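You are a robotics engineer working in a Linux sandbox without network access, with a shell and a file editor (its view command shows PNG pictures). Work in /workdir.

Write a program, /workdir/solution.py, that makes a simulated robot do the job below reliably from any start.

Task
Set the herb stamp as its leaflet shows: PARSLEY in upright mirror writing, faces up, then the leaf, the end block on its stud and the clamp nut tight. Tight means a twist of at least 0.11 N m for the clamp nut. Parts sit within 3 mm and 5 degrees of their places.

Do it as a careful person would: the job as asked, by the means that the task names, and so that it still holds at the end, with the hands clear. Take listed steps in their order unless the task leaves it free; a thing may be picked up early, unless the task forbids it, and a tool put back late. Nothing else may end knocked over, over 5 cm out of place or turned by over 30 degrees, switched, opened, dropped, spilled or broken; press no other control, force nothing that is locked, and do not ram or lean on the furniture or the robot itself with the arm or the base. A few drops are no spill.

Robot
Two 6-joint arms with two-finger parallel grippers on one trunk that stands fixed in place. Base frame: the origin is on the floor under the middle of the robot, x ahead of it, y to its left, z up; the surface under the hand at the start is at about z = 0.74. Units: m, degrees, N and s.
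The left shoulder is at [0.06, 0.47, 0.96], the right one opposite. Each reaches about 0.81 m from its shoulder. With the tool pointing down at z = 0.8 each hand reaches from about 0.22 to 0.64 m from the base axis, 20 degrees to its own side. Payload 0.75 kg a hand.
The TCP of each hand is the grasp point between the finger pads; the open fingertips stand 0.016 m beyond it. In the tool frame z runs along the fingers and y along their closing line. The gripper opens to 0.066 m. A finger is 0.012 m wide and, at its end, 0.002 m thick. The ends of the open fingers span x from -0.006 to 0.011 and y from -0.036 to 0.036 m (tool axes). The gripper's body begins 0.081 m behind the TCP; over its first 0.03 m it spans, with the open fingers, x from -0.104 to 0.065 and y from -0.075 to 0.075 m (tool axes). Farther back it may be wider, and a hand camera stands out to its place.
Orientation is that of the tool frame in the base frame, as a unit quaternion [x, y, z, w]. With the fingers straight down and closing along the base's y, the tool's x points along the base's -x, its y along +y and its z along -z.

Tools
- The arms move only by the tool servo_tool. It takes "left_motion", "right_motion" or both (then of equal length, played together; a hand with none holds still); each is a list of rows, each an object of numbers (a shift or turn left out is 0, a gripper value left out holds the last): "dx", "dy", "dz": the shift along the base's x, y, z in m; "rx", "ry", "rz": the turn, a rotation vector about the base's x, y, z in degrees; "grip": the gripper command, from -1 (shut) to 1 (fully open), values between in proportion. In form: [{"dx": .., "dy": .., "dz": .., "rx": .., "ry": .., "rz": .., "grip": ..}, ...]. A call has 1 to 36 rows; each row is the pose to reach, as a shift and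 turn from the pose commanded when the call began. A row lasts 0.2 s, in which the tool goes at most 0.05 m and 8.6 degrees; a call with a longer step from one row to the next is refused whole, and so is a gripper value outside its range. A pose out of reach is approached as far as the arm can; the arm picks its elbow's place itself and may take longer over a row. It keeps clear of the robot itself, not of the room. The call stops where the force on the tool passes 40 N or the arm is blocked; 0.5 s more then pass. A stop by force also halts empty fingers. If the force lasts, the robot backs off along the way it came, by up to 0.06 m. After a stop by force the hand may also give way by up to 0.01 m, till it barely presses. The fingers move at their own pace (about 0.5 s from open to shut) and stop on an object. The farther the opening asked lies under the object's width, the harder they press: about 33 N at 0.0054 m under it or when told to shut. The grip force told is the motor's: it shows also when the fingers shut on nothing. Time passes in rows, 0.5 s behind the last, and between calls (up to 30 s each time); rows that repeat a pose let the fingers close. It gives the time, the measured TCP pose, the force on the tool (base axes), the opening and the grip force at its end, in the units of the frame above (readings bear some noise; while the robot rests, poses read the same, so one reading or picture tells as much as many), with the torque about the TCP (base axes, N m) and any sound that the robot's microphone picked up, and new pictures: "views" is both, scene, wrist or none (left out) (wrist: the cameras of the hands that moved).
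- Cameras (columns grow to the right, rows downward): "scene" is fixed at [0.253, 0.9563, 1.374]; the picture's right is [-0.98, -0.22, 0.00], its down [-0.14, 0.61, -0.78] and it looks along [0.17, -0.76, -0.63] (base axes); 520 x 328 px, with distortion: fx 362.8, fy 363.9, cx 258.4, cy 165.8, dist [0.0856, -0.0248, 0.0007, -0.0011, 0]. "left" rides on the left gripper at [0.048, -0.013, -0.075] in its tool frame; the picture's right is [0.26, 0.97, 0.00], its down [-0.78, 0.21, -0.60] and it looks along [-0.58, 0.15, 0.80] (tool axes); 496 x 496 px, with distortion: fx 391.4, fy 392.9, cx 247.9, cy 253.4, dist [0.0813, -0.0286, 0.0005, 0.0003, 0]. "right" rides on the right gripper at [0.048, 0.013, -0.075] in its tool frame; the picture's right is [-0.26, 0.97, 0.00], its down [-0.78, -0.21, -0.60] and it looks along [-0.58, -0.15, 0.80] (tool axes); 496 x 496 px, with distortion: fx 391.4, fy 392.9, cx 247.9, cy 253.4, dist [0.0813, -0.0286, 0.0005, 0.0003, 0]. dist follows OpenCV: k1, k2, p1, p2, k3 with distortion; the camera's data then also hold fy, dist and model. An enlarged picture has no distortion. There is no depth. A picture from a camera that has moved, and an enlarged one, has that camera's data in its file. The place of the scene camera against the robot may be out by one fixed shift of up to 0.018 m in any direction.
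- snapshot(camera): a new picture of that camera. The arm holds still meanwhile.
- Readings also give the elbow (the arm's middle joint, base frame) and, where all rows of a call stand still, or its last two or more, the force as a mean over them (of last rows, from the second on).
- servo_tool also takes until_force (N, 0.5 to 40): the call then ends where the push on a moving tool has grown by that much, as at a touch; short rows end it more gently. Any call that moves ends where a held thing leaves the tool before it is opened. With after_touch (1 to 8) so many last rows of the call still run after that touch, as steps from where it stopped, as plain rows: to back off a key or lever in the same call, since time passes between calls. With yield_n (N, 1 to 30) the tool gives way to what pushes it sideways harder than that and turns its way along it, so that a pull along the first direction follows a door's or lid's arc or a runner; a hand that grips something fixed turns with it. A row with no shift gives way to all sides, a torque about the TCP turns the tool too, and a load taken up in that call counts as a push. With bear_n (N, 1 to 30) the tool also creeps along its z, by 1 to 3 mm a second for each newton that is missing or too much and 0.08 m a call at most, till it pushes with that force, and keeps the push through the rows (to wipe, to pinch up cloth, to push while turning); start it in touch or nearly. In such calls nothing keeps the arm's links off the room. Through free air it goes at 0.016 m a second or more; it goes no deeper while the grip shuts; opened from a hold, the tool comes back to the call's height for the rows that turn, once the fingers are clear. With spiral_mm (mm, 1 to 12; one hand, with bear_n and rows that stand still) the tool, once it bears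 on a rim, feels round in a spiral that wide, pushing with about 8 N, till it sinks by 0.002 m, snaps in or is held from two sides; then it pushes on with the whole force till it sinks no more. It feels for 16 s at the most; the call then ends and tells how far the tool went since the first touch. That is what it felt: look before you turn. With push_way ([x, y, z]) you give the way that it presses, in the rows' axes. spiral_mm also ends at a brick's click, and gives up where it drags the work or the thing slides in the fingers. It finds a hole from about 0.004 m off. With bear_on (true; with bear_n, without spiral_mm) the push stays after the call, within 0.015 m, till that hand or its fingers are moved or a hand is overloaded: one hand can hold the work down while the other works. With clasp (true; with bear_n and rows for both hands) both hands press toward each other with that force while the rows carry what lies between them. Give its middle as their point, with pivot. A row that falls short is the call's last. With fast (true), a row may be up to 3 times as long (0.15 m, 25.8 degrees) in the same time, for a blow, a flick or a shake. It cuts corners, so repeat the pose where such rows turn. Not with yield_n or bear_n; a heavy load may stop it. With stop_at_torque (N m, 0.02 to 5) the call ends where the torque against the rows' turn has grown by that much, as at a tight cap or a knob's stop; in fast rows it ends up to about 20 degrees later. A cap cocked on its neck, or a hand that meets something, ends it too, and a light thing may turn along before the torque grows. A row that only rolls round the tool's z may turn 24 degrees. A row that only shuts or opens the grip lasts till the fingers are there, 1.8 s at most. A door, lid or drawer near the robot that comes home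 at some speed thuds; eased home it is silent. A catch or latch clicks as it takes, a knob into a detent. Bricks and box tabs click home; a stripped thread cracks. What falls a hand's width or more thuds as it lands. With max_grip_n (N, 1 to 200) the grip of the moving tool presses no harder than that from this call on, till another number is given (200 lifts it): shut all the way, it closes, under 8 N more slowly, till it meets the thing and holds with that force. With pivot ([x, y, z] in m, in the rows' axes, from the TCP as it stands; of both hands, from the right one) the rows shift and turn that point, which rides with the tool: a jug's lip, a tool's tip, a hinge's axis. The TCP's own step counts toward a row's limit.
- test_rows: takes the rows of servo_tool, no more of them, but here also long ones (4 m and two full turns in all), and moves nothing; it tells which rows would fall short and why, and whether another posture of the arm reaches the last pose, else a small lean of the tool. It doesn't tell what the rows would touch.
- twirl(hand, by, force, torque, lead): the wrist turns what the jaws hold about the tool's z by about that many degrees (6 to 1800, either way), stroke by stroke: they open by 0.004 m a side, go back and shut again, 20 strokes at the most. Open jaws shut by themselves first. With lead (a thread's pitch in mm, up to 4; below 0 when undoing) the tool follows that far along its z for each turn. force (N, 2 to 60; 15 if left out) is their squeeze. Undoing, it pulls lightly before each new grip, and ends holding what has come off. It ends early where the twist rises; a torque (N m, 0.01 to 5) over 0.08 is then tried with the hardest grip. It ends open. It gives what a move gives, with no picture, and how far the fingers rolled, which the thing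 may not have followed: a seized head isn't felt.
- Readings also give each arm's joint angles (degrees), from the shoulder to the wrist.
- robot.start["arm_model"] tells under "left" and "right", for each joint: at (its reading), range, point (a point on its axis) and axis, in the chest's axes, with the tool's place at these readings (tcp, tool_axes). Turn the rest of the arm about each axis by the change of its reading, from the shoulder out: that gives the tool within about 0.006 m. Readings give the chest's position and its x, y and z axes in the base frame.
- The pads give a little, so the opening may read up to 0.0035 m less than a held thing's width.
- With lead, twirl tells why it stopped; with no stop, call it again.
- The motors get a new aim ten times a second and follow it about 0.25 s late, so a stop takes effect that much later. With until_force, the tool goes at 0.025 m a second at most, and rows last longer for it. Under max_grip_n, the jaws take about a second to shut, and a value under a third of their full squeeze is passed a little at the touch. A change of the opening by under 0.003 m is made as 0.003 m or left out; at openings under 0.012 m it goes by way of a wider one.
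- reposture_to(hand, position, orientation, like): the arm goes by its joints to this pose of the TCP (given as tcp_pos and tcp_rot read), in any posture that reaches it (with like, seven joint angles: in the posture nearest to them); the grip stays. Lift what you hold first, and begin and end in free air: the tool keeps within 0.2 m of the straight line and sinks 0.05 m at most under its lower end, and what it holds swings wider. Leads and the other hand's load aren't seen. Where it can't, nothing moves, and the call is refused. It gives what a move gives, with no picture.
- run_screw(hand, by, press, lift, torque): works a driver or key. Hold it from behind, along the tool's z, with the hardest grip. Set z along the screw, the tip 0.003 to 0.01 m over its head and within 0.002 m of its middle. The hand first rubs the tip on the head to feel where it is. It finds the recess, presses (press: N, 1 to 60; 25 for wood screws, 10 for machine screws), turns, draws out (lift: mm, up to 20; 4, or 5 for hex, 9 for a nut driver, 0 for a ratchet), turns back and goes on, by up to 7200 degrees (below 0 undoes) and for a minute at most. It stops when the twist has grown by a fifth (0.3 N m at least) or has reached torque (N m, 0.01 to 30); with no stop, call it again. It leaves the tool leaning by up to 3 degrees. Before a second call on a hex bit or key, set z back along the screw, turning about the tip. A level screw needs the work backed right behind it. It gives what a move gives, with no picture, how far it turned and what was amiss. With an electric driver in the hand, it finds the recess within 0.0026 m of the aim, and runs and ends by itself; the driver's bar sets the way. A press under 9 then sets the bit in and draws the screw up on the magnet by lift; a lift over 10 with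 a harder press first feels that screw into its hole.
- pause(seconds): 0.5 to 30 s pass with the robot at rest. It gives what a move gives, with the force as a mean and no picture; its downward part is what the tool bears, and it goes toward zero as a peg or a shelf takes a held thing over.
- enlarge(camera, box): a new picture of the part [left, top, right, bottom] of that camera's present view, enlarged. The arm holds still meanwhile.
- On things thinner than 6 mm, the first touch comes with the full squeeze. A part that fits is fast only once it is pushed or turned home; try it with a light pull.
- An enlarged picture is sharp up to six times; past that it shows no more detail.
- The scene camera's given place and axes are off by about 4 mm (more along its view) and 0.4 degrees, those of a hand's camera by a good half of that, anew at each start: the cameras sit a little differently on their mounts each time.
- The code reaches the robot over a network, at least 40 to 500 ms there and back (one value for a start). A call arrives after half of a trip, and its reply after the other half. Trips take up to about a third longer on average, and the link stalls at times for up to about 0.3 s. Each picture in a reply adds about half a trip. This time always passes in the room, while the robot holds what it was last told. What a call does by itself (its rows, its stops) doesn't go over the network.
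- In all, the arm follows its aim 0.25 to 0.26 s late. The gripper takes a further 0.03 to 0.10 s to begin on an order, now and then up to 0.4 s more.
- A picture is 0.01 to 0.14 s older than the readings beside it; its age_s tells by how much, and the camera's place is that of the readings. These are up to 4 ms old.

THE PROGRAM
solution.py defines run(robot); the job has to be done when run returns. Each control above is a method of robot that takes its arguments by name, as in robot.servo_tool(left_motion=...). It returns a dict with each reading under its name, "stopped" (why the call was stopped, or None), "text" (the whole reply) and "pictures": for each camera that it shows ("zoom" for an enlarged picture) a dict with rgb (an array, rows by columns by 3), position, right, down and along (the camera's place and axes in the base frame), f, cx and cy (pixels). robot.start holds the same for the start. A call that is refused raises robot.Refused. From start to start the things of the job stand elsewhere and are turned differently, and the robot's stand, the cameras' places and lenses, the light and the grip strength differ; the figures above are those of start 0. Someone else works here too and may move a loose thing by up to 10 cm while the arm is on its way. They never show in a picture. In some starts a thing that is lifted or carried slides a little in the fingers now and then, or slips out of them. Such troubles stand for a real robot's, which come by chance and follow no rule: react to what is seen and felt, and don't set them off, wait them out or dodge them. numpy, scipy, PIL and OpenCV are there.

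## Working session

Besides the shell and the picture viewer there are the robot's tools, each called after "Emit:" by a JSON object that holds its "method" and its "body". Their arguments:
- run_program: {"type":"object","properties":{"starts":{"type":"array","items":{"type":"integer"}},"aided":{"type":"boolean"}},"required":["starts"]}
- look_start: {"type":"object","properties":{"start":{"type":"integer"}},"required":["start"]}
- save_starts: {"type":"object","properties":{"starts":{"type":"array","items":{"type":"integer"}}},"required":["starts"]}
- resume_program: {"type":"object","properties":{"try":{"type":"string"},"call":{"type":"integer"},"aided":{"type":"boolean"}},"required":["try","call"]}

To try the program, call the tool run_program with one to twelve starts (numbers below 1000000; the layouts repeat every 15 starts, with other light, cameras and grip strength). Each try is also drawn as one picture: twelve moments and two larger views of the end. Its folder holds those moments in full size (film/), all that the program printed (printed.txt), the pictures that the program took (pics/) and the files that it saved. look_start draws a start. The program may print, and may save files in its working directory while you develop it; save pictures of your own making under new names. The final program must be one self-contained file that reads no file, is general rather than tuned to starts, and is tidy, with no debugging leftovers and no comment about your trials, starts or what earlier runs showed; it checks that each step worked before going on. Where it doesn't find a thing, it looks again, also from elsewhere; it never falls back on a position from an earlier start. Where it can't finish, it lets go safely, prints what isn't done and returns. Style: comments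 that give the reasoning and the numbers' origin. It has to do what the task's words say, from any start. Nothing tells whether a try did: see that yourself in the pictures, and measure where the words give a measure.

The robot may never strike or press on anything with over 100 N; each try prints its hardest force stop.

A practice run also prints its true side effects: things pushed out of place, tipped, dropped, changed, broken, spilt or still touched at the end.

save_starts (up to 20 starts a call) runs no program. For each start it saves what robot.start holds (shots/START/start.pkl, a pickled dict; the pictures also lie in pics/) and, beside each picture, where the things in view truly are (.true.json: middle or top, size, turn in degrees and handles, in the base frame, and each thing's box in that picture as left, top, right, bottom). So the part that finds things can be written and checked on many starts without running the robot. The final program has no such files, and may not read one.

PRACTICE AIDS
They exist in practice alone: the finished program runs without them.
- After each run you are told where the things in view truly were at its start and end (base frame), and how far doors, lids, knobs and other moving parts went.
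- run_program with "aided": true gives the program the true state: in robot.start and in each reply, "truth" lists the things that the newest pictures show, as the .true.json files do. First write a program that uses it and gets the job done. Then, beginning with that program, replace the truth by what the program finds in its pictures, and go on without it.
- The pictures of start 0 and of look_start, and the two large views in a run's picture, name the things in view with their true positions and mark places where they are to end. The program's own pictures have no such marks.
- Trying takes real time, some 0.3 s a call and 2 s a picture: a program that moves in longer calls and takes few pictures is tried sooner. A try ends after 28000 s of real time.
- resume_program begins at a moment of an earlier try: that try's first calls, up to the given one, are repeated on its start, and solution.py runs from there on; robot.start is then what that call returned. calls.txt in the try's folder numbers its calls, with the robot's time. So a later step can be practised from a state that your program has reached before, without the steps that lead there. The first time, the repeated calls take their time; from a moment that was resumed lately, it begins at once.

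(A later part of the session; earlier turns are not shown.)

```bash
cd /workdir; wc -l src/*
```

```text
    87 src/10_geometry.py
   102 src/20_view.py
   162 src/30_fit.py
   139 src/40_shapes.py
   201 src/45_find.py
   216 src/50_arm.py
   173 src/60_hand.py
    56 src/65_calibrate.py
   269 src/70_bench.py
   268 src/80_plan.py
   465 src/90_job.py
  2138 total
```

```bash
cd /workdir; cat src/10_geometry* src/50_arm* src/60_hand*
```

```text
import itertools

import cv2
import numpy as np
from scipy.spatial.transform import Rotation


class Trouble(Exception):
    """A step went wrong in a way that another look and another try may mend."""


class Defeat(Exception):
    """The job can't be finished."""


# ---------------------------------------------------------------------------------------------
# Geometry. Lengths are in millimetres and angles in degrees; poses are 4 x 4 matrices.
# ---------------------------------------------------------------------------------------------

EX, EY, EZ = np.eye(3)
TABLE = 740.0


def unit(v):
    return v / np.maximum(np.linalg.norm(v, axis=-1, keepdims=True), 1e-12)


def turn(rotvec):
    return cv2.Rodrigues(np.radians(np.asarray(rotvec, float)))[0]


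def rotvec_of(R):
    return Rotation.from_matrix(R).as_rotvec(degrees=True)


def frame(R=None, p=(0, 0, 0)):
    T = np.eye(4)
    if R is not None:
        T[:3, :3] = R
    T[:3, 3] = p
    return T


def shift(x=0.0, y=0.0, z=0.0):
    return frame(None, (x, y, z))


def inverse(T):
    return frame(T[:3, :3].T, -T[:3, :3].T @ T[:3, 3])


def apply(T, points):
    return np.asarray(points, float) @ T[:3, :3].T + T[:3, 3]


def wrap(angle):
    return (angle + 180.0) % 360.0 - 180.0


def heading(v):
    return np.degrees(np.arctan2(v[1], v[0]))


def angle_between(a, b):
    return np.degrees(np.arccos(np.clip(unit(a) @ unit(b), -1, 1)))


def swing(a, b):
    """The least rotation that takes direction a to direction b, as a rotation vector."""
    return unit(np.cross(a, b)) * angle_between(a, b)


def flat_distance(a, b):
    return float(np.hypot(a[0] - b[0], a[1] - b[1]))


def corners(low, high):
    return np.array(list(itertools.product(*zip(low, high))), float)


def behind_box(points, eye, low, high):
    """Which points the box hides from the eye (all in the box's own axes)."""
    way = eye - points
    way = np.where(np.abs(way) < 1e-9, 1e-9, way)
    a, b = (np.asarray(low) - points) / way, (np.asarray(high) - points) / way
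    enter, leave = np.minimum(a, b).max(1), np.maximum(a, b).min(1)
    return leave > np.maximum(enter, 0)


# ---------------------------------------------------------------------------------------------
# The arms
# ---------------------------------------------------------------------------------------------

DOWN = np.diag([-1.0, 1.0, -1.0])
# Link lengths and joint ranges from robot.start["arm_model"]. The joints are: base, shoulder,
# elbow, forearm roll, wrist pitch and tool roll, the three rolls signed alike for both arms.
ELBOW, FOREARM, HAND = np.array([59.55, 0.0, 300.0]), 300.0, 199.8
UPPER_ARM = np.linalg.norm(ELBOW)
STRAIGHT = turn(EY * 90)
JOINT_LOW = np.array([-172, -100, 22, -110, 6, -172])
JOINT_HIGH = np.array([172, 71, 170, 110, 124, 172])
FULL_OPENING = 66.0


def tool(position, yaw, lean=(0, 0, 0)):
    """Fingers down with the camera looking toward yaw, then leant by that rotation vector."""
    return frame(turn(lean) @ turn(EZ * yaw) @ DOWN, position)


def backed(T, distance):
    return T @ shift(z=-distance)


def yaw_of(T):
    upright = turn(swing(T[:3, 2], -EZ)) @ T[:3, :3]
    return heading(-upright[:, 0])


class Arm:
    """One arm. It moves by its joints, as each has its own dead band to be made up for."""

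    def __init__(self, robot, side):
        self.robot, self.side = robot, side
        model = robot.start["arm_model"][side]
        self.shoulder = 1000 * (np.array(robot.start["chest position"]) + model["point"][1])
        self.signs = np.array([model["axis"][0][2], 1, 1, model["axis"][0][2], 1, model["axis"][0][2]])
        # A joint comes to rest short of its command by sag + friction when it has gone up, and
        # by sag - friction when it has gone down. Both are learnt from move to move.
        self.lags = np.array([[0, 0.33], [-0.5, 0.68], [-0.3, 0.45], [0, 0.12], [-0.3, 0.12], [0, 0.3]])
        self.doubt = np.tile(np.diag([0.3 ** 2, 0.08 ** 2]), (6, 1, 1))
        # What has to be added to the joints' readings to give their true angles.
        self.offsets = np.zeros(6)
        self.read(robot.start)
        self.forget_command()

    def forward(self, q):
        R = turn(EZ * q[0]) @ turn(EY * q[1])
        p = self.shoulder + R @ ELBOW
        R = R @ turn(EY * (q[2] - 90))
        p = p + R[:, 0] * FOREARM
        R = R @ turn(EX * q[3]) @ turn(EY * q[4]) @ turn(EX * q[5])
        return frame(R @ STRAIGHT, p + R[:, 0] * HAND)

    def backward(self, T):
        """The joint angles for that pose, or None beyond the arm's length."""
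        wrist = T[:3, 3] - HAND * T[:3, 2] - self.shoulder
        out, far = np.hypot(*wrist[:2]), np.linalg.norm(wrist)
        if not 50 < far < UPPER_ARM + FOREARM:
            return None
        rise = np.arctan2(wrist[2], out) + np.arccos(
            (UPPER_ARM ** 2 + far ** 2 - FOREARM ** 2) / (2 * UPPER_ARM * far))
        shoulder = np.degrees(np.arctan2(ELBOW[2], ELBOW[0]) - rise)
        pitch = heading((out - UPPER_ARM * np.cos(rise), UPPER_ARM * np.sin(rise) - wrist[2]))
        hand = (turn(EZ * heading(wrist)) @ turn(EY * pitch)).T @ T[:3, :3] @ STRAIGHT.T
        return np.array([heading(wrist), shoulder, pitch + 90 - shoulder,
                         heading((-hand[2, 0], hand[1, 0])),
                         heading((hand[0, 0], np.hypot(hand[0, 1], hand[0, 2]))),
                         heading((hand[0, 2], hand[0, 1]))])

    def spare(self, T):
        """How many degrees the tightest joint has left at that pose; below 0 out of reach."""
        q = self.backward(T)
        if q is None:
            return -99.0
        return float(np.minimum(q - self.offsets - JOINT_LOW, JOINT_HIGH - q + self.offsets).min())

    def bearing(self, point):
        return heading(point[:2] - self.shoulder[:2])

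    def read(self, reply):
        """The angles read to 0.1 degree only; the TCP's place, read to 0.1 mm, refines them."""
        q = np.delete(reply[self.side + "_joint angles"], 2) * self.signs
        here = self.forward(q)[:3, 3]
        slope = np.stack([self.forward(q + 0.01 * e)[:3, 3] - here for e in np.eye(6)], 1) * 100
        miss = 1000 * np.array(reply[self.side + "_tcp_pos"]) - here
        self.joints = q + slope.T @ np.linalg.solve(slope @ slope.T + 9 * np.eye(3), miss)
        self.pose = self.forward(self.joints + self.offsets)
        self.opening = 1000 * reply[self.side + "_gripper_width"]
        self.twist = reply[self.side + "_torque"][2]
        self.reply = reply

    def call(self, control, **arguments):
        try:
            self.read(control(**arguments))
        except self.robot.Refused as refusal:
            raise Trouble(str(refusal)) from refusal

    def forget_command(self):
        """The robot has set its command itself: after a stop, to where the arm is."""
        self.command, self.aim, self.sure = self.forward(self.joints), self.pose, False

    def renew_command(self):
        """Rows go on from the last command, but this call takes a pose in the base frame.
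        It needs free air."""
        T = self.forward(self.joints + self.lags[:, 0])
        self.call(self.robot.reposture_to, hand=self.side, position=(T[:3, 3] / 1000).tolist(),
                  orientation=Rotation.from_matrix(T[:3, :3]).as_quat().tolist(),
                  like=list(self.reply[self.side + "_joint angles"]))
        self.command, self.aim, self.sure = T, self.pose, True

    def route(self, start, end, pace):
        """Poses about pace apart. They swing round the shoulder, so they stay within reach."""
        ends = []
        for T in (start, end):
            out = T[:3, 3] - self.shoulder
            back = turn(-EZ * heading(out))
            roll = self.backward(T)[5]
            ends.append(np.r_[heading(out), np.hypot(*out[:2]), T[2, 3],
                              wrap(yaw_of(T) - heading(out) + roll) - roll,
                              back @ swing(-EZ, T[:3, 2])])
        change = ends[1] - ends[0]
        length = np.linalg.norm([np.radians(change[0]) * max(e[1] for e in ends), *change[1:3]])
        angle = abs(change[0] + change[3]) + np.linalg.norm(change[4:]) + 0.5 * abs(change[0])
        count = int(max(length / pace, angle / min(7.0, pace), 1) + 0.999)
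        # The last step is split, as the soft arm overshoots when it is stopped abruptly.
        for k in [*range(1, count), *([count - 0.4, count - 0.1] if length > 12 else []), count]:
            bearing, out, z, yaw, *lean = ends[0] + change * k / count
            about = turn(EZ * bearing)
            place = self.shoulder * (1, 1, 0) + about @ (out, 0, z)
            yield tool(place, bearing + yaw, about @ lean)

    def passable(self, *poses):
        """Whether the route through the poses stays within reach and needs no wrist flip."""
        if min(self.spare(T) for T in poses) < -4:
            return False
        route = [poses[0]] + [T for a, b in zip(poses, poses[1:]) for T in self.route(a, b, 40)]
        if min(self.spare(T) for T in route[1:]) < min(0.5, self.spare(poses[0])):
            return False
        return np.abs(np.diff([self.backward(T) for T in route], axis=0)).max() < 35

    def move(self, *targets, pace=30.0, opening=None, touching=False, **options):
        """Goes through the targets. While touching, it goes on from its last aim, which may lie
        inside what it touches, and learns nothing from where it ends."""
        start, before = (self.aim if touching else self.pose), self.joints
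        last, way, commands = self.backward(start), np.zeros(6), []
        for target in targets:
            for T in self.route(start, target, pace):
                q = self.backward(T)
                way = np.where(np.abs(q - last) > 0.04, np.sign(q - last), way)
                last = np.where(np.abs(q - last) > 0.04, q, last)
                resting = q - self.offsets + self.lags[:, 0]
                commands.append(resting + way * self.lags[:, 1])
            start = target
        pushed = commands[-1]
        # Taking the push off again stops the joints from creeping on.
        commands += [pushed] * 2 + [pushed if touching else resting]
        self.aim = start
        stopped = self.send([self.forward(c) for c in commands], opening, **options)
        # A miss of over a centimetre is no dead band: the robot has changed its command.
        self.sure &= touching or np.linalg.norm(self.pose[:3, 3] - start[:3, 3]) < 12
        if self.sure and not touching:
            self.learn(pushed - self.joints, self.joints - before, way)
        return stopped

    def learn(self, lag, went, way):
        """One Kalman step for each joint that was driven to the edge of its dead band."""
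        self.doubt[:, 0, 0] += np.minimum(0.015 * np.abs(went).max(), 0.25) ** 2 + 0.01 ** 2
        self.doubt[:, 1, 1] += 0.01 ** 2
        for j in np.flatnonzero(way):
            row = np.array([1.0, way[j]])
            gain = self.doubt[j] @ row / (row @ self.doubt[j] @ row + 0.12 ** 2)
            self.lags[j] += gain * np.clip(lag[j] - row @ self.lags[j], -1, 1)
            self.doubt[j] -= np.outer(gain, row @ self.doubt[j])
        self.lags[:, 1] = np.clip(self.lags[:, 1], 0.03, 1.2)

    def send(self, poses, opening=None, views="none", **options):
        """Commands the poses, a row each, and returns why the robot stopped, if it did."""
        steps, last = [], self.command
        for T in poses:
            # A row may go 50 mm and 8.6 degrees at most.
            spin = rotvec_of(T[:3, :3] @ last[:3, :3].T)
            count = int(max(np.linalg.norm(T[:3, 3] - last[:3, 3]) / 48, np.linalg.norm(spin) / 8.3)) + 1
            steps += [frame(turn(spin * k / count) @ last[:3, :3],
                            last[:3, 3] + (T[:3, 3] - last[:3, 3]) * k / count)
                      for k in range(1, count + 1)]
            last = T
        while steps:
            # Twenty rows keep a call's whole turn below 180 degrees.
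            part, steps = steps[:20], steps[20:]
            rows = [dict(zip(("dx", "dy", "dz", "rx", "ry", "rz"), map(float, np.r_[
                (T[:3, 3] - self.command[:3, 3]) / 1000, rotvec_of(T[:3, :3] @ self.command[:3, :3].T)])))
                for T in part]
            if opening is not None:
                rows[0]["grip"] = 2 * opening / FULL_OPENING - 1
            self.call(self.robot.servo_tool, **{self.side + "_motion": rows},
                      views="none" if steps else views, **options)
            self.command = part[-1]
            if self.reply["stopped"]:
                self.forget_command()
                return self.reply["stopped"]
        return None

    def roll(self, to, sink=0.0, **options):
        """Turns the last joint alone to that angle; the others stay where their friction holds them."""
        angle = to - self.backward(self.command)[5]
        shares = np.linspace(0, 1, int(abs(angle) / 8) + 2)[1:]
        stopped = self.send([self.command @ frame(turn(EZ * angle * share), EZ * sink * share)
                             for share in (*shares, 1, 1)], **options)
        self.aim = self.pose
        return stopped

    def grip(self, opening, **options):
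        self.send([self.command] * 3, opening, **options)


# ---------------------------------------------------------------------------------------------
# The hand and its camera
# ---------------------------------------------------------------------------------------------

# A finger's outline in the tool's axes, measured in the hand's pictures, y from its inner face:
# the corners of its tip, and the directions of the two edges that run back from there.
TIP_NEAR, TIP_FAR = np.array([9.1, 0.1, 16.5]), np.array([-0.7, 0.0, 16.2])
TIP_OUTER = TIP_NEAR + (0, 1.6, 0)
BACK_NEAR, BACK_FAR = np.array([0.21, 0.40, -1.0]), np.array([-0.35, 0.10, -1.0])
# The underside of a carried thing clears the blocks on the board and in the holder (38 mm).
CARRY = TABLE + 52
# At this height the hand passes over everything on the table, and sees a good part of it.
HIGH = TABLE + 240
# From this far back along the tool, a thing shows whole between the open fingers.
HOVER = 55.0


def on_both_fingers(points, opening):
    return [(np.asarray(points, float) + (0, opening / 2, 0)) * (1, side, 1) for side in (1, -1)]


class OpenFingers:
    step, crease_trust = 1.0, 1.0

    def edges(self, eye, step):
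        one = np.vstack([line_edge(TIP_NEAR - EX, TIP_FAR + EX, -EY, RIM, 0.7),
                         line_edge(TIP_OUTER + 3 * BACK_NEAR, TIP_OUTER + 18 * BACK_NEAR, EX, RIM, 1),
                         line_edge(TIP_FAR + 2 * BACK_FAR, TIP_FAR + 30 * BACK_FAR, -EY, RIM, 2)])
        one[:, 1] += FULL_OPENING / 2
        return np.vstack([one, one * (1, -1, 1, 1, -1, 1, 1, -1, 1, 1)])


class Hand(Arm):
    """An arm with its camera."""

    def __init__(self, robot, side):
        super().__init__(robot, side)
        camera = robot.start["pictures"][side]
        axes = np.array([camera["right"], camera["down"], camera["along"]]).T
        self.mount = inverse(self.pose) @ frame(Rotation.from_matrix(axes).as_matrix(),
                                                1000 * np.array(camera["position"]))
        self.f, self.centre, self.size = camera["f"], (camera["cx"], camera["cy"]), camera["rgb"].shape[1::-1]
        lens = [np.array([[self.f, 0, camera["cx"]], [0, fy, camera["cy"]], [0, 0, 1]])
                for fy in (camera.get("fy", self.f), self.f)]
        self.straighten = cv2.initUndistortRectifyMap(
            lens[0], np.array(camera.get("dist", np.zeros(5))), None, lens[1], self.size, cv2.CV_32FC1)
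        self.inside = cv2.erode(cv2.remap(np.ones(self.size[::-1], np.float32), *self.straighten,
                                          cv2.INTER_NEAREST), disc(2), borderValue=0)
        self.gains = np.ones(3, np.float32)
        # The thing in the fingers, its pose in the tool's axes, and the grasp that it was taken in.
        self.held, self.hold, self.grasp = None, None, None
        # By how much the pads give, and how often the hand has been stopped on its way.
        self.give, self.bumps = 1.0, 0

    @property
    def empty(self):
        """Whether the shut fingers hold nothing: the thinnest part is 12 mm thick."""
        return self.opening < 8

    def shut(self):
        self.grip(0)

    def go(self, *targets, **options):
        if not self.passable(self.pose, *targets):
            raise Trouble("a pose is out of reach")
        if stopped := self.move(*targets, **options):
            self.bumps += not self.empty
            raise Trouble(stopped)

    def close_in(self, target, tolerance):
        """Corrects the pose a few times, till it is within the tolerances along the tool's axes."""
        for tries in range(6):
            miss = inverse(self.pose) @ target
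            excess = (np.abs(miss[:3, 3]) - tolerance).max()
            if excess < 0 and angle_between(miss[:3, 2], EZ) < 1.5:
                return
            # The joints' friction alone leaves a few millimetres, and less with each try.
            if excess > 9 - 1.3 * tries and tries > 1:
                raise Trouble("something is in the hand's way")
            if tries < 5:
                self.go(target)

    def back_off(self, opening):
        """Opens and draws back along the fingers or, where the arm is too short for that, upward."""
        self.grip(opening)
        inward = 0.4 * HOVER * unit(self.shoulder - self.pose[:3, 3])
        ways = [(backed(self.pose, 20), backed(self.pose, HOVER)),
                (shift(z=20) @ self.pose, shift(z=HOVER) @ self.pose),
                (shift(*inward + HOVER * EZ) @ self.pose,)]
        self.go(*next((way for way in ways if self.passable(self.pose, *way)), ways[0]), pace=15)

    def raised(self, T):
        """The pose, lifted till a held thing or the empty fingertips pass over all that lies about."""
        if self.held:
            lack = CARRY - apply(T @ self.hold, self.held.corners)[:, 2].min()
        else:
            lack = CARRY + 15 - apply(T, TIP_FAR)[2]
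        return shift(z=max(lack, 0)) @ T

    def tucked(self, T):
        """The pose high up and close in, in line with T, from which the arm gets anywhere."""
        bearing, roll = self.bearing(T[:3, 3]), np.clip(self.backward(T)[5], -160, 160)
        return tool(self.shoulder * (1, 1, 0) + turn(EZ * bearing) @ (360, 0, HIGH), bearing - roll)

    def travel(self, target, opening=None):
        """Goes to the target from free air. It stays low only between two low poses, which lie
        among the job's flat parts: the clay extruder beside them is tall."""
        if self.spare(target) < 0.5:
            raise Trouble("a pose is out of reach")
        for _ in range(2):
            if not self.sure:
                self.renew_command()
            high = [int(T[2, 3] > HIGH - 40) for T in (self.pose, target)]
            start, end = self.raised(self.pose), self.raised(target)
            tucked = [self.tucked(self.pose), self.tucked(target)]
            ways = [[start, end]] * (high[0] == high[1] and not self.bumps) + [
                [start, *tucked[high[0]:2 - high[1]], end], [start, *tucked, end], tucked]
            ways = [[T for T in way if min(np.linalg.norm(T - U) for U in (self.pose, target)) > 3] + [target]
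                    for way in ways]
            way = next((way for way in ways if self.passable(self.pose, *way)), None)
            if way is None:
                raise Trouble("there is no way to a pose")
            self.go(*way, opening=opening)
            if self.sure:
                return

    def clear_of_fingers(self, opening, margin=2):
        """Which pixels show the room."""
        hidden, lens = np.zeros(self.size[::-1], np.uint8), View(None, self.f, self.centre, self.mount, None)
        outline = [TIP_NEAR, TIP_FAR, TIP_OUTER, TIP_OUTER + 75 * BACK_NEAR, TIP_FAR + 75 * BACK_FAR,
                   TIP_FAR + 75 * BACK_FAR + (20, 25, 0)]
        for finger in on_both_fingers(outline, opening):
            cv2.fillConvexPoly(hidden, cv2.convexHull(np.round(lens.project(finger)).astype(np.int32)), 1)
        return self.inside * (1 - cv2.dilate(hidden, disc(margin)))

    def shoot(self):
        """A picture without distortion, with the joints' readings and the opening at the time."""
        self.send([self.command], views="wrist")
        rgb = self.reply["pictures"][self.side]["rgb"].astype(np.float32)
        return np.clip(cv2.remap(rgb, *self.straighten, cv2.INTER_CUBIC), 0, 255), self.joints, self.opening

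    def develop(self, shot):
        rgb, joints, opening = shot
        view = View(rgb * self.gains, self.f, self.centre,
                    self.forward(joints + self.offsets) @ self.mount, self.clear_of_fingers(opening))
        view.hand, view.joints = self, joints
        return view

    def look(self):
        return self.develop(self.shoot())

    def calibrate_camera(self, shots):
        """Takes the white balance from the grey table and the camera's seat from the open fingers.

        In the mean of several pictures the room blurs away and the fingers stay sharp."""
        mean = np.mean([shot[0] for shot in shots], axis=0)
        table = np.median(mean[:self.size[1] // 2][self.clear_of_fingers(FULL_OPENING, 20)[:self.size[1] // 2] > 0], axis=0)
        self.gains = (table.mean() / table).astype(np.float32)
        view, fingers = View(mean, self.f, self.centre, self.mount, self.inside), OpenFingers()
        light = blur(np.log(mean.mean(2) + 10), 2.0)

        def contrast(pose):
            _, uv, normal = edges_in_picture(view, pose, edges)
            return np.tanh(2 * (sample(light, uv + 3 * normal) - sample(light, uv - 3 * normal))).sum()

        # The seat differs by a few millimetres from the one that is told.
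        edges, span = fingers.edges(None, None), np.arange(-9, 9.1, 1.0)
        tries = (frame(None, self.mount[:3, :3] @ d) for d in itertools.product(span, span, span[::3]))
        fit = fit_shape(view, fingers, max(tries, key=contrast), (5, 5, 5, 0.2, 0.2, 0.2), reach=6.0)
        self.mount = inverse(fit.pose) @ self.mount
        return fit.support > 0.5
```

```bash
cd /workdir; cat src/80_plan* src/65_calibrate*
```

```text
# ---------------------------------------------------------------------------------------------
# Planning: how to take a thing, and where to bring it. Costs are rough, in millimetres of way.
# ---------------------------------------------------------------------------------------------

# With the fingers straight down, an arm works well between these distances from its shoulder.
NEAR, FAR = 280.0, 560.0
# By test_rows, the robot keeps the gripper's middle (120 mm behind the TCP) this far ahead of its
# stand. Things are best not put down within 25 mm of that.
STAND = 240.0
FRONT = STAND + 25
# The middle of the table in front of the robot, and a radius that takes in all that it can reach.
MIDDLE, WHOLE = np.array([520.0, 100.0, TABLE]), 650.0
# The point between the pads that goes over a thing's middle. It lies toward the pads' far edge,
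# so that they don't stand out beyond a block, on the side where its neighbour will be.
PAD = np.array([0.5, 0.0, 10.0])
# The gripper's underside, from the task and the scene camera: rail, camera and motor housing.
BODY = np.array([*itertools.product((-30, 30), (-75, -40, 0, 40, 75), (-81,)),
                 *itertools.product((45, 65), (-25, 0, 25), (-76,)),
                 *itertools.product((-60, -86, -112), (-25, 0, 25), (-88,))], float)
FINGER = np.array([tip + length * back for length in (0, 8, 16, 28, 45, 70)
                   for tip, back in ((TIP_FAR, BACK_FAR * (1, 4, 1)), (TIP_OUTER, BACK_NEAR))])


def leaning(position, yaw, lean):
    """The tool leant about its closing line; above 0 the fingers point where the camera looks."""
    return tool(position, yaw, turn(EZ * yaw) @ (0, -lean, 0))


def beyond_reach(hand, xy, margin=0.0):
    """How far the points lie outside the ring in which the hand works well."""
    out = np.linalg.norm(xy - hand.shoulder[:2], axis=-1)
    return (np.maximum(out - FAR + margin, 0) + np.maximum(NEAR + margin - out, 0)
            + np.maximum(FRONT + margin - xy[..., 0], 0))


def awkwardness(hand, xy, yaw, margin=0.0):
    """How far a holder that lies so is from where the hand can fill it."""
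    along = np.stack([np.cos(np.radians(yaw)), np.sin(np.radians(yaw))], -1)
    total = 0
    for x in (HOLDER.stud_x, 0, HOLDER.channel_x1):
        out = xy + x * along - hand.shoulder[:2]
        roll = np.abs(wrap(yaw - np.degrees(np.arctan2(out[..., 1], out[..., 0]))))
        total = np.maximum(total, beyond_reach(hand, xy + x * along, margin)
                           + 3 * np.maximum(roll - JOINT_HIGH[5] + 12 + margin / 2, 0))
    return total


class Grasp:
    """A way to take a thing. The closing line is level, and skew to the faces by some degrees,
    by which the thing turns as the fingers shut. It may be shifted along the thing, or fall
    short of its middle."""

    def __init__(self, hand, thing, face, skew, lean, along, short):
        yaw, self.width = face
        self.hand, self.skew, self.lean, self.along = hand, skew, lean, along
        self.opening = min(self.width + 18 + 0.3 * abs(skew), FULL_OPENING)
        heights = thing.box()[:, 2]
        # A tall thing is taken by its upper 18 mm, a low one as deep as the table allows.
        depth = heights.min() + max(np.ptp(heights) - 18, 5.0 if thing.shape is END_BLOCK else 2.5)
        poses = []
        for T in (leaning((0, 0, 0), yaw + skew, lean), leaning((0, 0, 0), yaw, lean)):
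            T[:2, 3] = (thing.middle + along * thing.pose[:3, 0] - apply(T, PAD + short * EZ))[:2]
            T[2, 3] = depth - apply(T, [TIP_FAR, TIP_NEAR])[:, 2].min()
            poses.append(T)
        self.approach, self.hold = inverse(thing.pose) @ poses[0], inverse(poses[1]) @ thing.pose
        self.cost = 1.5 * abs(lean) + 3.0 * abs(skew) + 15 * short

    def pose(self, thing):
        return thing.pose @ self.approach


class Planner:
    def __init__(self, bench, hands):
        self.bench, self.hands = bench, hands
        # Spots that seemed free and were not, and the tool's poses in grasps that failed.
        self.taken, self.failed = [], []

    @staticmethod
    def lookouts(near, radius, height, hands):
        """A few hands and poses at that height, whose views cover the table round a point."""
        cells = Grid((260, -480), (800, 660), 0.05).points(TABLE + 15).reshape(-1, 3)
        cells = cells[np.linalg.norm((cells - near)[:, :2], axis=1) < radius]
        cells = cells[np.min([np.linalg.norm((cells - hand.shoulder)[:, :2], axis=1) for hand in hands], 0) < 745]
        choices, covers = [], []
        for hand in hands:
            clear = cv2.erode(hand.clear_of_fingers(FULL_OPENING), disc(25), borderValue=0)
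            for bearing, out, roll, lean in itertools.product(range(-90, 91, 10), range(240, 600, 50),
                                                              range(-50, 51, 25), (-20, -5, 10)):
                T = leaning(hand.shoulder * (1, 1, 0) + turn(EZ * bearing) @ (out, 0, height), bearing + roll, lean)
                if 240 < T[0, 3] < 600 and flat_distance(T[:3, 3], near) < radius + 250 and hand.spare(T) > 3:
                    view = View(None, hand.f, hand.centre, T @ hand.mount, clear)
                    far = np.linalg.norm(cells - view.eye, axis=1)
                    choices.append((hand, T))
                    covers.append(view.shows(cells) & (far < 430) & (view.eye[2] - cells[:, 2] > 0.7 * far))
        covers, chosen = np.array(covers), []
        while choices and covers.sum(1).max() >= 8:
            best = covers.sum(1).argmax()
            chosen.append(choices[best])
            covers = covers & ~covers[best]
        # The right hand goes first, and each works from the middle toward its own side.
        return sorted(chosen, key=lambda pair: (pair[0].shoulder[1], pair[1][1, 3] * pair[0].shoulder[1]))

    def obstacles(self, *but):
        return cv2.dilate(self.bench.floor.heights(self.bench.known(*but)), disc(1))

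    def strain(self, hand, poses, opening, heights):
        """The cost of tight joints and of a gripper close to things; infinite if impossible."""
        spare = hand.spare(poses[0])
        if spare < 1.5 or (spare := min(hand.spare(T) for T in poses)) < 1.5:
            return np.inf
        outline = np.vstack([BODY, *on_both_fingers(FINGER, opening)])
        points = np.vstack([apply(T, outline) for T in poses])
        if any(apply(T, BODY)[:, 2].min() < TABLE + 8 or backed(T, 120)[0, 3] < STAND for T in poses):
            return np.inf
        built = sample(heights, Floor.grid.cells(points))
        overlap = (built > 0) * np.maximum(built + 3 + TABLE - points[:, 2], 0)
        failures = sum(np.linalg.norm(T[:3, 3] - poses[0][:3, 3]) < 15 and
                       angle_between(T[:3, :3] @ (1, 0, 1), poses[0][:3, :3] @ (1, 0, 1)) < 12 for T in self.failed)
        return (8 * max(12 - spare, 0) + 40 * max(6 - spare, 0) + 15 * overlap.max() + 0.3 * overlap.sum()
                + 100 * failures)

    def grasps(self, thing, hands, faces, skews=(0,), leans=(0,), alongs=(0,), shorts=(0,)):
        """The possible grasps, cheapest first. faces are pairs of the camera's yaw and the width."""
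        heights, found = self.obstacles(thing), []
        hands = [hand for hand in hands if flat_distance(hand.shoulder, thing.middle) < 770 + max(alongs)]
        for hand, *choices in itertools.product(hands, faces, skews, leans, alongs, shorts):
            grasp = Grasp(hand, thing, *choices)
            T = grasp.pose(thing)
            grasp.cost += self.strain(hand, [T, backed(T, 20), backed(T, 50), shift(z=52) @ T],
                                      grasp.opening, heights)
            found.append(grasp)
        return sorted((grasp for grasp in found if grasp.cost < np.inf), key=lambda grasp: grasp.cost)

    @staticmethod
    def faces(thing, axes):
        """The yaws at which the fingers close along one of these axes of the thing."""
        if thing.shape is NUT:
            return [(yaw, 2 * NUT.radius) for yaw in range(0, 360, 15)]
        size = thing.shape.high - thing.shape.low
        return [(heading(thing.pose[:3, k]) + side, size[k]) for k in axes for side in (-90, 90)
                if abs(thing.pose[2, k]) < 0.5]

    def setting_grasp(self, thing, hand):
        """The grasp in which a part can be set: straight down, the camera toward the P's end."""
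        if not thing.upright:
            return None
        faces = self.faces(thing, [1])[:None if thing.shape is NUT else 1]
        return next(iter(self.grasps(thing, [hand], faces)), None)

    def spots(self, thing, setter, keep_off):
        """Places on the table where the thing may be put down for the setter, and their costs."""
        cells = Floor.grid.xy[::8, ::8].reshape(-1, 2)
        room = self.bench.floor.room(self.bench.known(thing))[::8, ::8].ravel()
        for point in (*keep_off, *self.taken):
            room = np.minimum(room, np.linalg.norm(cells - point, axis=1) - HOLDER.half_width)
        room = room - np.linalg.norm((thing.shape.high - thing.shape.low)[:2]) / 2
        # The table is known to be there only between the things that lie on it.
        span = [other.middle[1] for other in self.bench.known()]
        good = (room > 10) & (cells[:, 0] > FRONT) & (cells[:, 1] > min(span) - 60) & (cells[:, 1] < max(span) - 20)
        cost = (6 * beyond_reach(setter, cells, 15) + 4 * np.maximum(35 - room, 0)
                + 0.3 * np.linalg.norm(cells - thing.middle[:2], axis=1))
        return cells[good], cost[good]

    @staticmethod
    def rightings(thing, grasp):
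        """Turns about the closing line that stand the thing up, and their costs. The last few
        degrees can be left out: a block tips over only from 31 degrees on."""
        if thing.upright:
            return [(0, 0)]
        up = grasp.hold[:3, 2]
        level = turn(EY * -grasp.lean) @ up
        if abs(level[2]) > 0.7:
            needed = (-90, 90)
        else:
            needed = (heading((-level[2], -level[0])),)
        return [(angle - np.sign(angle) * short, 4 * short) for angle in needed for short in (0, 6, 12)]

    def ferrying(self, thing, setter, keep_off=(), held=None):
        """The grasp and the tool's last pose that best bring a thing upright to the setter, or
        else lay it so that it can be stood up next. held is a grasp that it is in already."""
        faces, leans = self.faces(thing, (0, 1)), range(-45, 56, 5)
        skews = (0,) if thing.shape is NUT else (0, -9, 9, -18, 18)
        grasps = [held] if held else (
            self.grasps(thing, self.hands, faces, skews, leans)
            or self.grasps(thing, self.hands, faces, range(-30, 31, 5), (45, 48, 51, 54, 57), shorts=(0, 3, 6)))
        spots = self.spots(thing, setter, keep_off)
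        for turns in (self.rightings, lambda *_: [(0, 0)]):
            ways = [(grasp.cost + extra + 30 * (grasp.hand is not setter), grasp, grasp.lean + angle)
                    for grasp in grasps for angle, extra in turns(thing, grasp) if -46 < grasp.lean + angle < 58]
            best = (np.inf, None, None)
            for way in sorted(ways, key=lambda way: way[0])[:24]:
                best = self.placing(thing, setter, *way, *spots, best)
            if best[1]:
                break
        return best[1:]

    def placing(self, thing, setter, base, grasp, lean, cells, costs, best):
        """Improves on the best (cost, grasp, last pose) by putting the thing down at that lean."""
        hand, heights = grasp.hand, self.obstacles(thing)
        start = shift(z=52) @ grasp.pose(thing)
        within = np.linalg.norm(cells - hand.shoulder[:2], axis=1) < 590 + HAND * np.sin(np.radians(abs(lean)))
        # All of the best spots are tried, and ever fewer of the worse ones.
        order = np.flatnonzero(within)[np.argsort(costs[within])]
        ranks = np.unique(np.geomspace(1, len(order) + 1, 90, endpoint=False).astype(int))[:len(order)]
        for k, yaw in itertools.product(order[ranks - 1], range(0, 360, 20)):
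            cost = base + costs[k] + 0.1 * abs(wrap(yaw - yaw_of(start)))
            if cost >= best[0]:
                continue
            end = standing_at(thing.shape, leaning((0, 0, 0), yaw, lean) @ grasp.hold, cells[k])
            T, bearing = end @ inverse(grasp.hold), setter.bearing(cells[k])
            if end[2, 2] < 0.7:
                # A lying block is easiest to stand up when its face is toward the shoulder.
                cost += abs(wrap(heading(-end[:3, 2]) - bearing))
            elif thing.shape is not NUT:
                cost += 200 * (abs(wrap(heading(end[:3, 0]) - bearing)) > 140)
            cost += self.strain(hand, [T, backed(T, 25), backed(T, HOVER), shift(z=52) @ T], grasp.opening, heights)
            if cost < best[0] and hand.passable(start, shift(z=52) @ T):
                best = (cost, grasp, T)
        return best

    def dragging(self, setter):
        """The best grasp and path to bring the holder toward where the setter can fill it, and
        the parts that lie in the way."""
        holder = self.bench.holder
        xy, yaw = holder.pose[:2, 3], heading(holder.pose[:3, 0])
        steps = np.arange(-320, 321, 16.0)
        moves = np.array(list(itertools.product(steps, steps, range(-60, 61, 12))))
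        # A move has to bring the holder all the way, or else a good deal closer.
        left = awkwardness(setter, xy + moves[:, :2], yaw + moves[:, 2], 15)
        cost = np.linalg.norm(moves * (1, 1, 1.5), axis=1) + 10 * left + 200 * (left > 10)
        cost[left > max(awkwardness(setter, xy, yaw) - 30, 10)] = np.inf
        moves, cost = moves[np.argsort(cost)[:4000]], np.sort(cost)[:4000]
        # Points along the holder's middle line, for each move and each stage of it.
        stages = np.r_[xy, yaw] + moves[:, None] * np.linspace(0, 1, 13)[:, None]
        along = np.stack([np.cos(np.radians(stages[..., 2])), np.sin(np.radians(stages[..., 2]))], -1)
        swept = stages[:, :, None, :2] + np.linspace(-90, 90, 10)[:, None] * along[:, :, None]
        loose = [part for part in self.bench.parts if part.pose is not None and not part.in_place]
        room = self.bench.floor.room(self.bench.known(holder, *self.bench.parts))
        lack = np.maximum(HOLDER.half_width + 8 - sample(room, Floor.grid.cells(swept)), 0)
        cost = cost + 60 * (lack.max((1, 2)) - lack[0, 0].max()) + 10 * lack[:, -1].max(1)
        blocking = []
        for part in loose:
            gaps = np.linalg.norm(swept[..., None, :] - np.vstack([part.box()[::2, :2], part.middle[:2]]), axis=-1).min((2, 3))
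            blocking.append(gaps.min(1) < np.minimum(HOLDER.half_width + 10, gaps[:, 0] - 1))
            cost = cost + 160 * blocking[-1]
        grasps = self.grasps(holder, self.hands, self.faces(holder, [1]), (0,), range(-20, 51, 10),
                             (-55, -25, 0, 30, 60, 88))
        heights, best = self.obstacles(holder, *self.bench.parts), (np.inf, None, None, None)
        for k in np.argsort(cost)[:1500]:
            path = [frame(turn(EZ * stage[2]), (*stage[:2], holder.pose[2, 3])) for stage in stages[k]]
            sideways = abs(unit(moves[k, :2]) @ holder.pose[:2, 1]) + abs(moves[k, 2]) / 60
            for grasp in grasps[:40]:
                # Taken far from its middle and pulled sideways, the holder prises the fingers open.
                total = cost[k] + grasp.cost + (0.2 + 1.5 * sideways) * abs(grasp.along)
                if total < best[0] and grasp.hand.spare(path[-1] @ inverse(grasp.hold)) > 1.5:
                    tools = [pose @ inverse(grasp.hold) for pose in path[::3]]
                    total += self.strain(grasp.hand, tools + [backed(tools[-1], 55)], grasp.width, heights)
                    if total < best[0] and grasp.hand.passable(*tools):
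                        best = (total, grasp, path, [part for part, blocks in zip(loose, blocking) if blocks[k]])
        return best


def standing_at(shape, pose, xy, level=TABLE):
    """The pose, shifted so that the shape's middle is over xy and its lowest corner at that level."""
    low = apply(pose, corners(shape.low, shape.high))[:, 2].min()
    return shift(*(xy - middle_of(shape, pose)[:2]), level - low) @ pose


class Calibration:
    """Finds what the joints' readings are off by, from blocks that were seen from several places.

    A block that has not moved must come out at one place, at its known height, in every view."""
    # The task gives 2 to 6 degrees for the hand; most of that is in the wrist's soft joints.
    spread = np.array([1.2, 1.0, 1.0, 3.0, 3.0, 1.5])

    def __init__(self, hands):
        self.hands, self.sightings, self.places = hands, [], {}

    def add(self, view, fit, landmark):
        top = apply(fit.pose, EZ * Block.body)
        self.sightings.append((view.hand, view.joints, apply(inverse(view.pose), top), landmark))

    def solve(self):
        landmarks = list(dict.fromkeys(sighting[3] for sighting in self.sightings))
        size = 12 + 3 * len(landmarks)
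        for width in (30.0, 10.0, 4.0, 3.0, 3.0):
            places, slopes, sharpness = [], [], []
            for hand, joints, seen, _ in self.sightings:
                q = joints + hand.offsets
                camera = hand.forward(q) @ hand.mount
                places.append(apply(camera, seen))
                slopes.append(np.stack([apply(hand.forward(q + 0.01 * e) @ hand.mount, seen) - places[-1]
                                        for e in np.eye(6)], 1) * 100)
                # A block's direction is known far better than its distance.
                way, far = unit(places[-1] - camera[:3, 3]), np.linalg.norm(seen)
                along = np.outer(way, way)
                sharpness.append((np.eye(3) - along) / (0.6 + 0.002 * far) + along / (0.6 + 0.02 * far))
            middles = {mark: np.median([p for p, s in zip(places, self.sightings) if s[3] == mark], axis=0)
                       for mark in landmarks} if width == 30.0 else middles
            normal, pull = np.zeros((size, size)), np.zeros(size)

            def count(rows, miss):
                weight = 1 / (1 + miss @ miss / width ** 2)
                normal[...] += weight * rows.T @ rows
                pull[...] -= weight * rows.T @ miss

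            for (hand, _, _, mark), place, slope, sharp in zip(self.sightings, places, slopes, sharpness):
                rows, h, m = np.zeros((3, size)), 6 * self.hands.index(hand), 12 + 3 * landmarks.index(mark)
                rows[:, h:h + 6], rows[:, m:m + 3] = slope, -np.eye(3)
                count(sharp @ rows, sharp @ (place - middles[mark]))
            for k, mark in enumerate(landmarks):
                level, doubt = mark.level
                count(np.eye(size)[None, 14 + 3 * k] / doubt, (middles[mark][2:] - level - Block.body) / doubt)
            prior = np.r_[1 / self.spread ** 2, 1 / self.spread ** 2, np.full(size - 12, 1e-6)]
            pull[:12] -= prior[:12] * np.r_[self.hands[0].offsets, self.hands[1].offsets]
            covariance = np.linalg.inv(normal + np.diag(prior))
            step = covariance @ pull
            for k, hand in enumerate(self.hands):
                hand.offsets = hand.offsets + step[6 * k:6 * k + 6]
                hand.offset_doubt = covariance[6 * k:6 * k + 6, 6 * k:6 * k + 6]
            middles = {mark: middles[mark] + step[12 + 3 * k:15 + 3 * k] for k, mark in enumerate(landmarks)}
        self.places = middles
```

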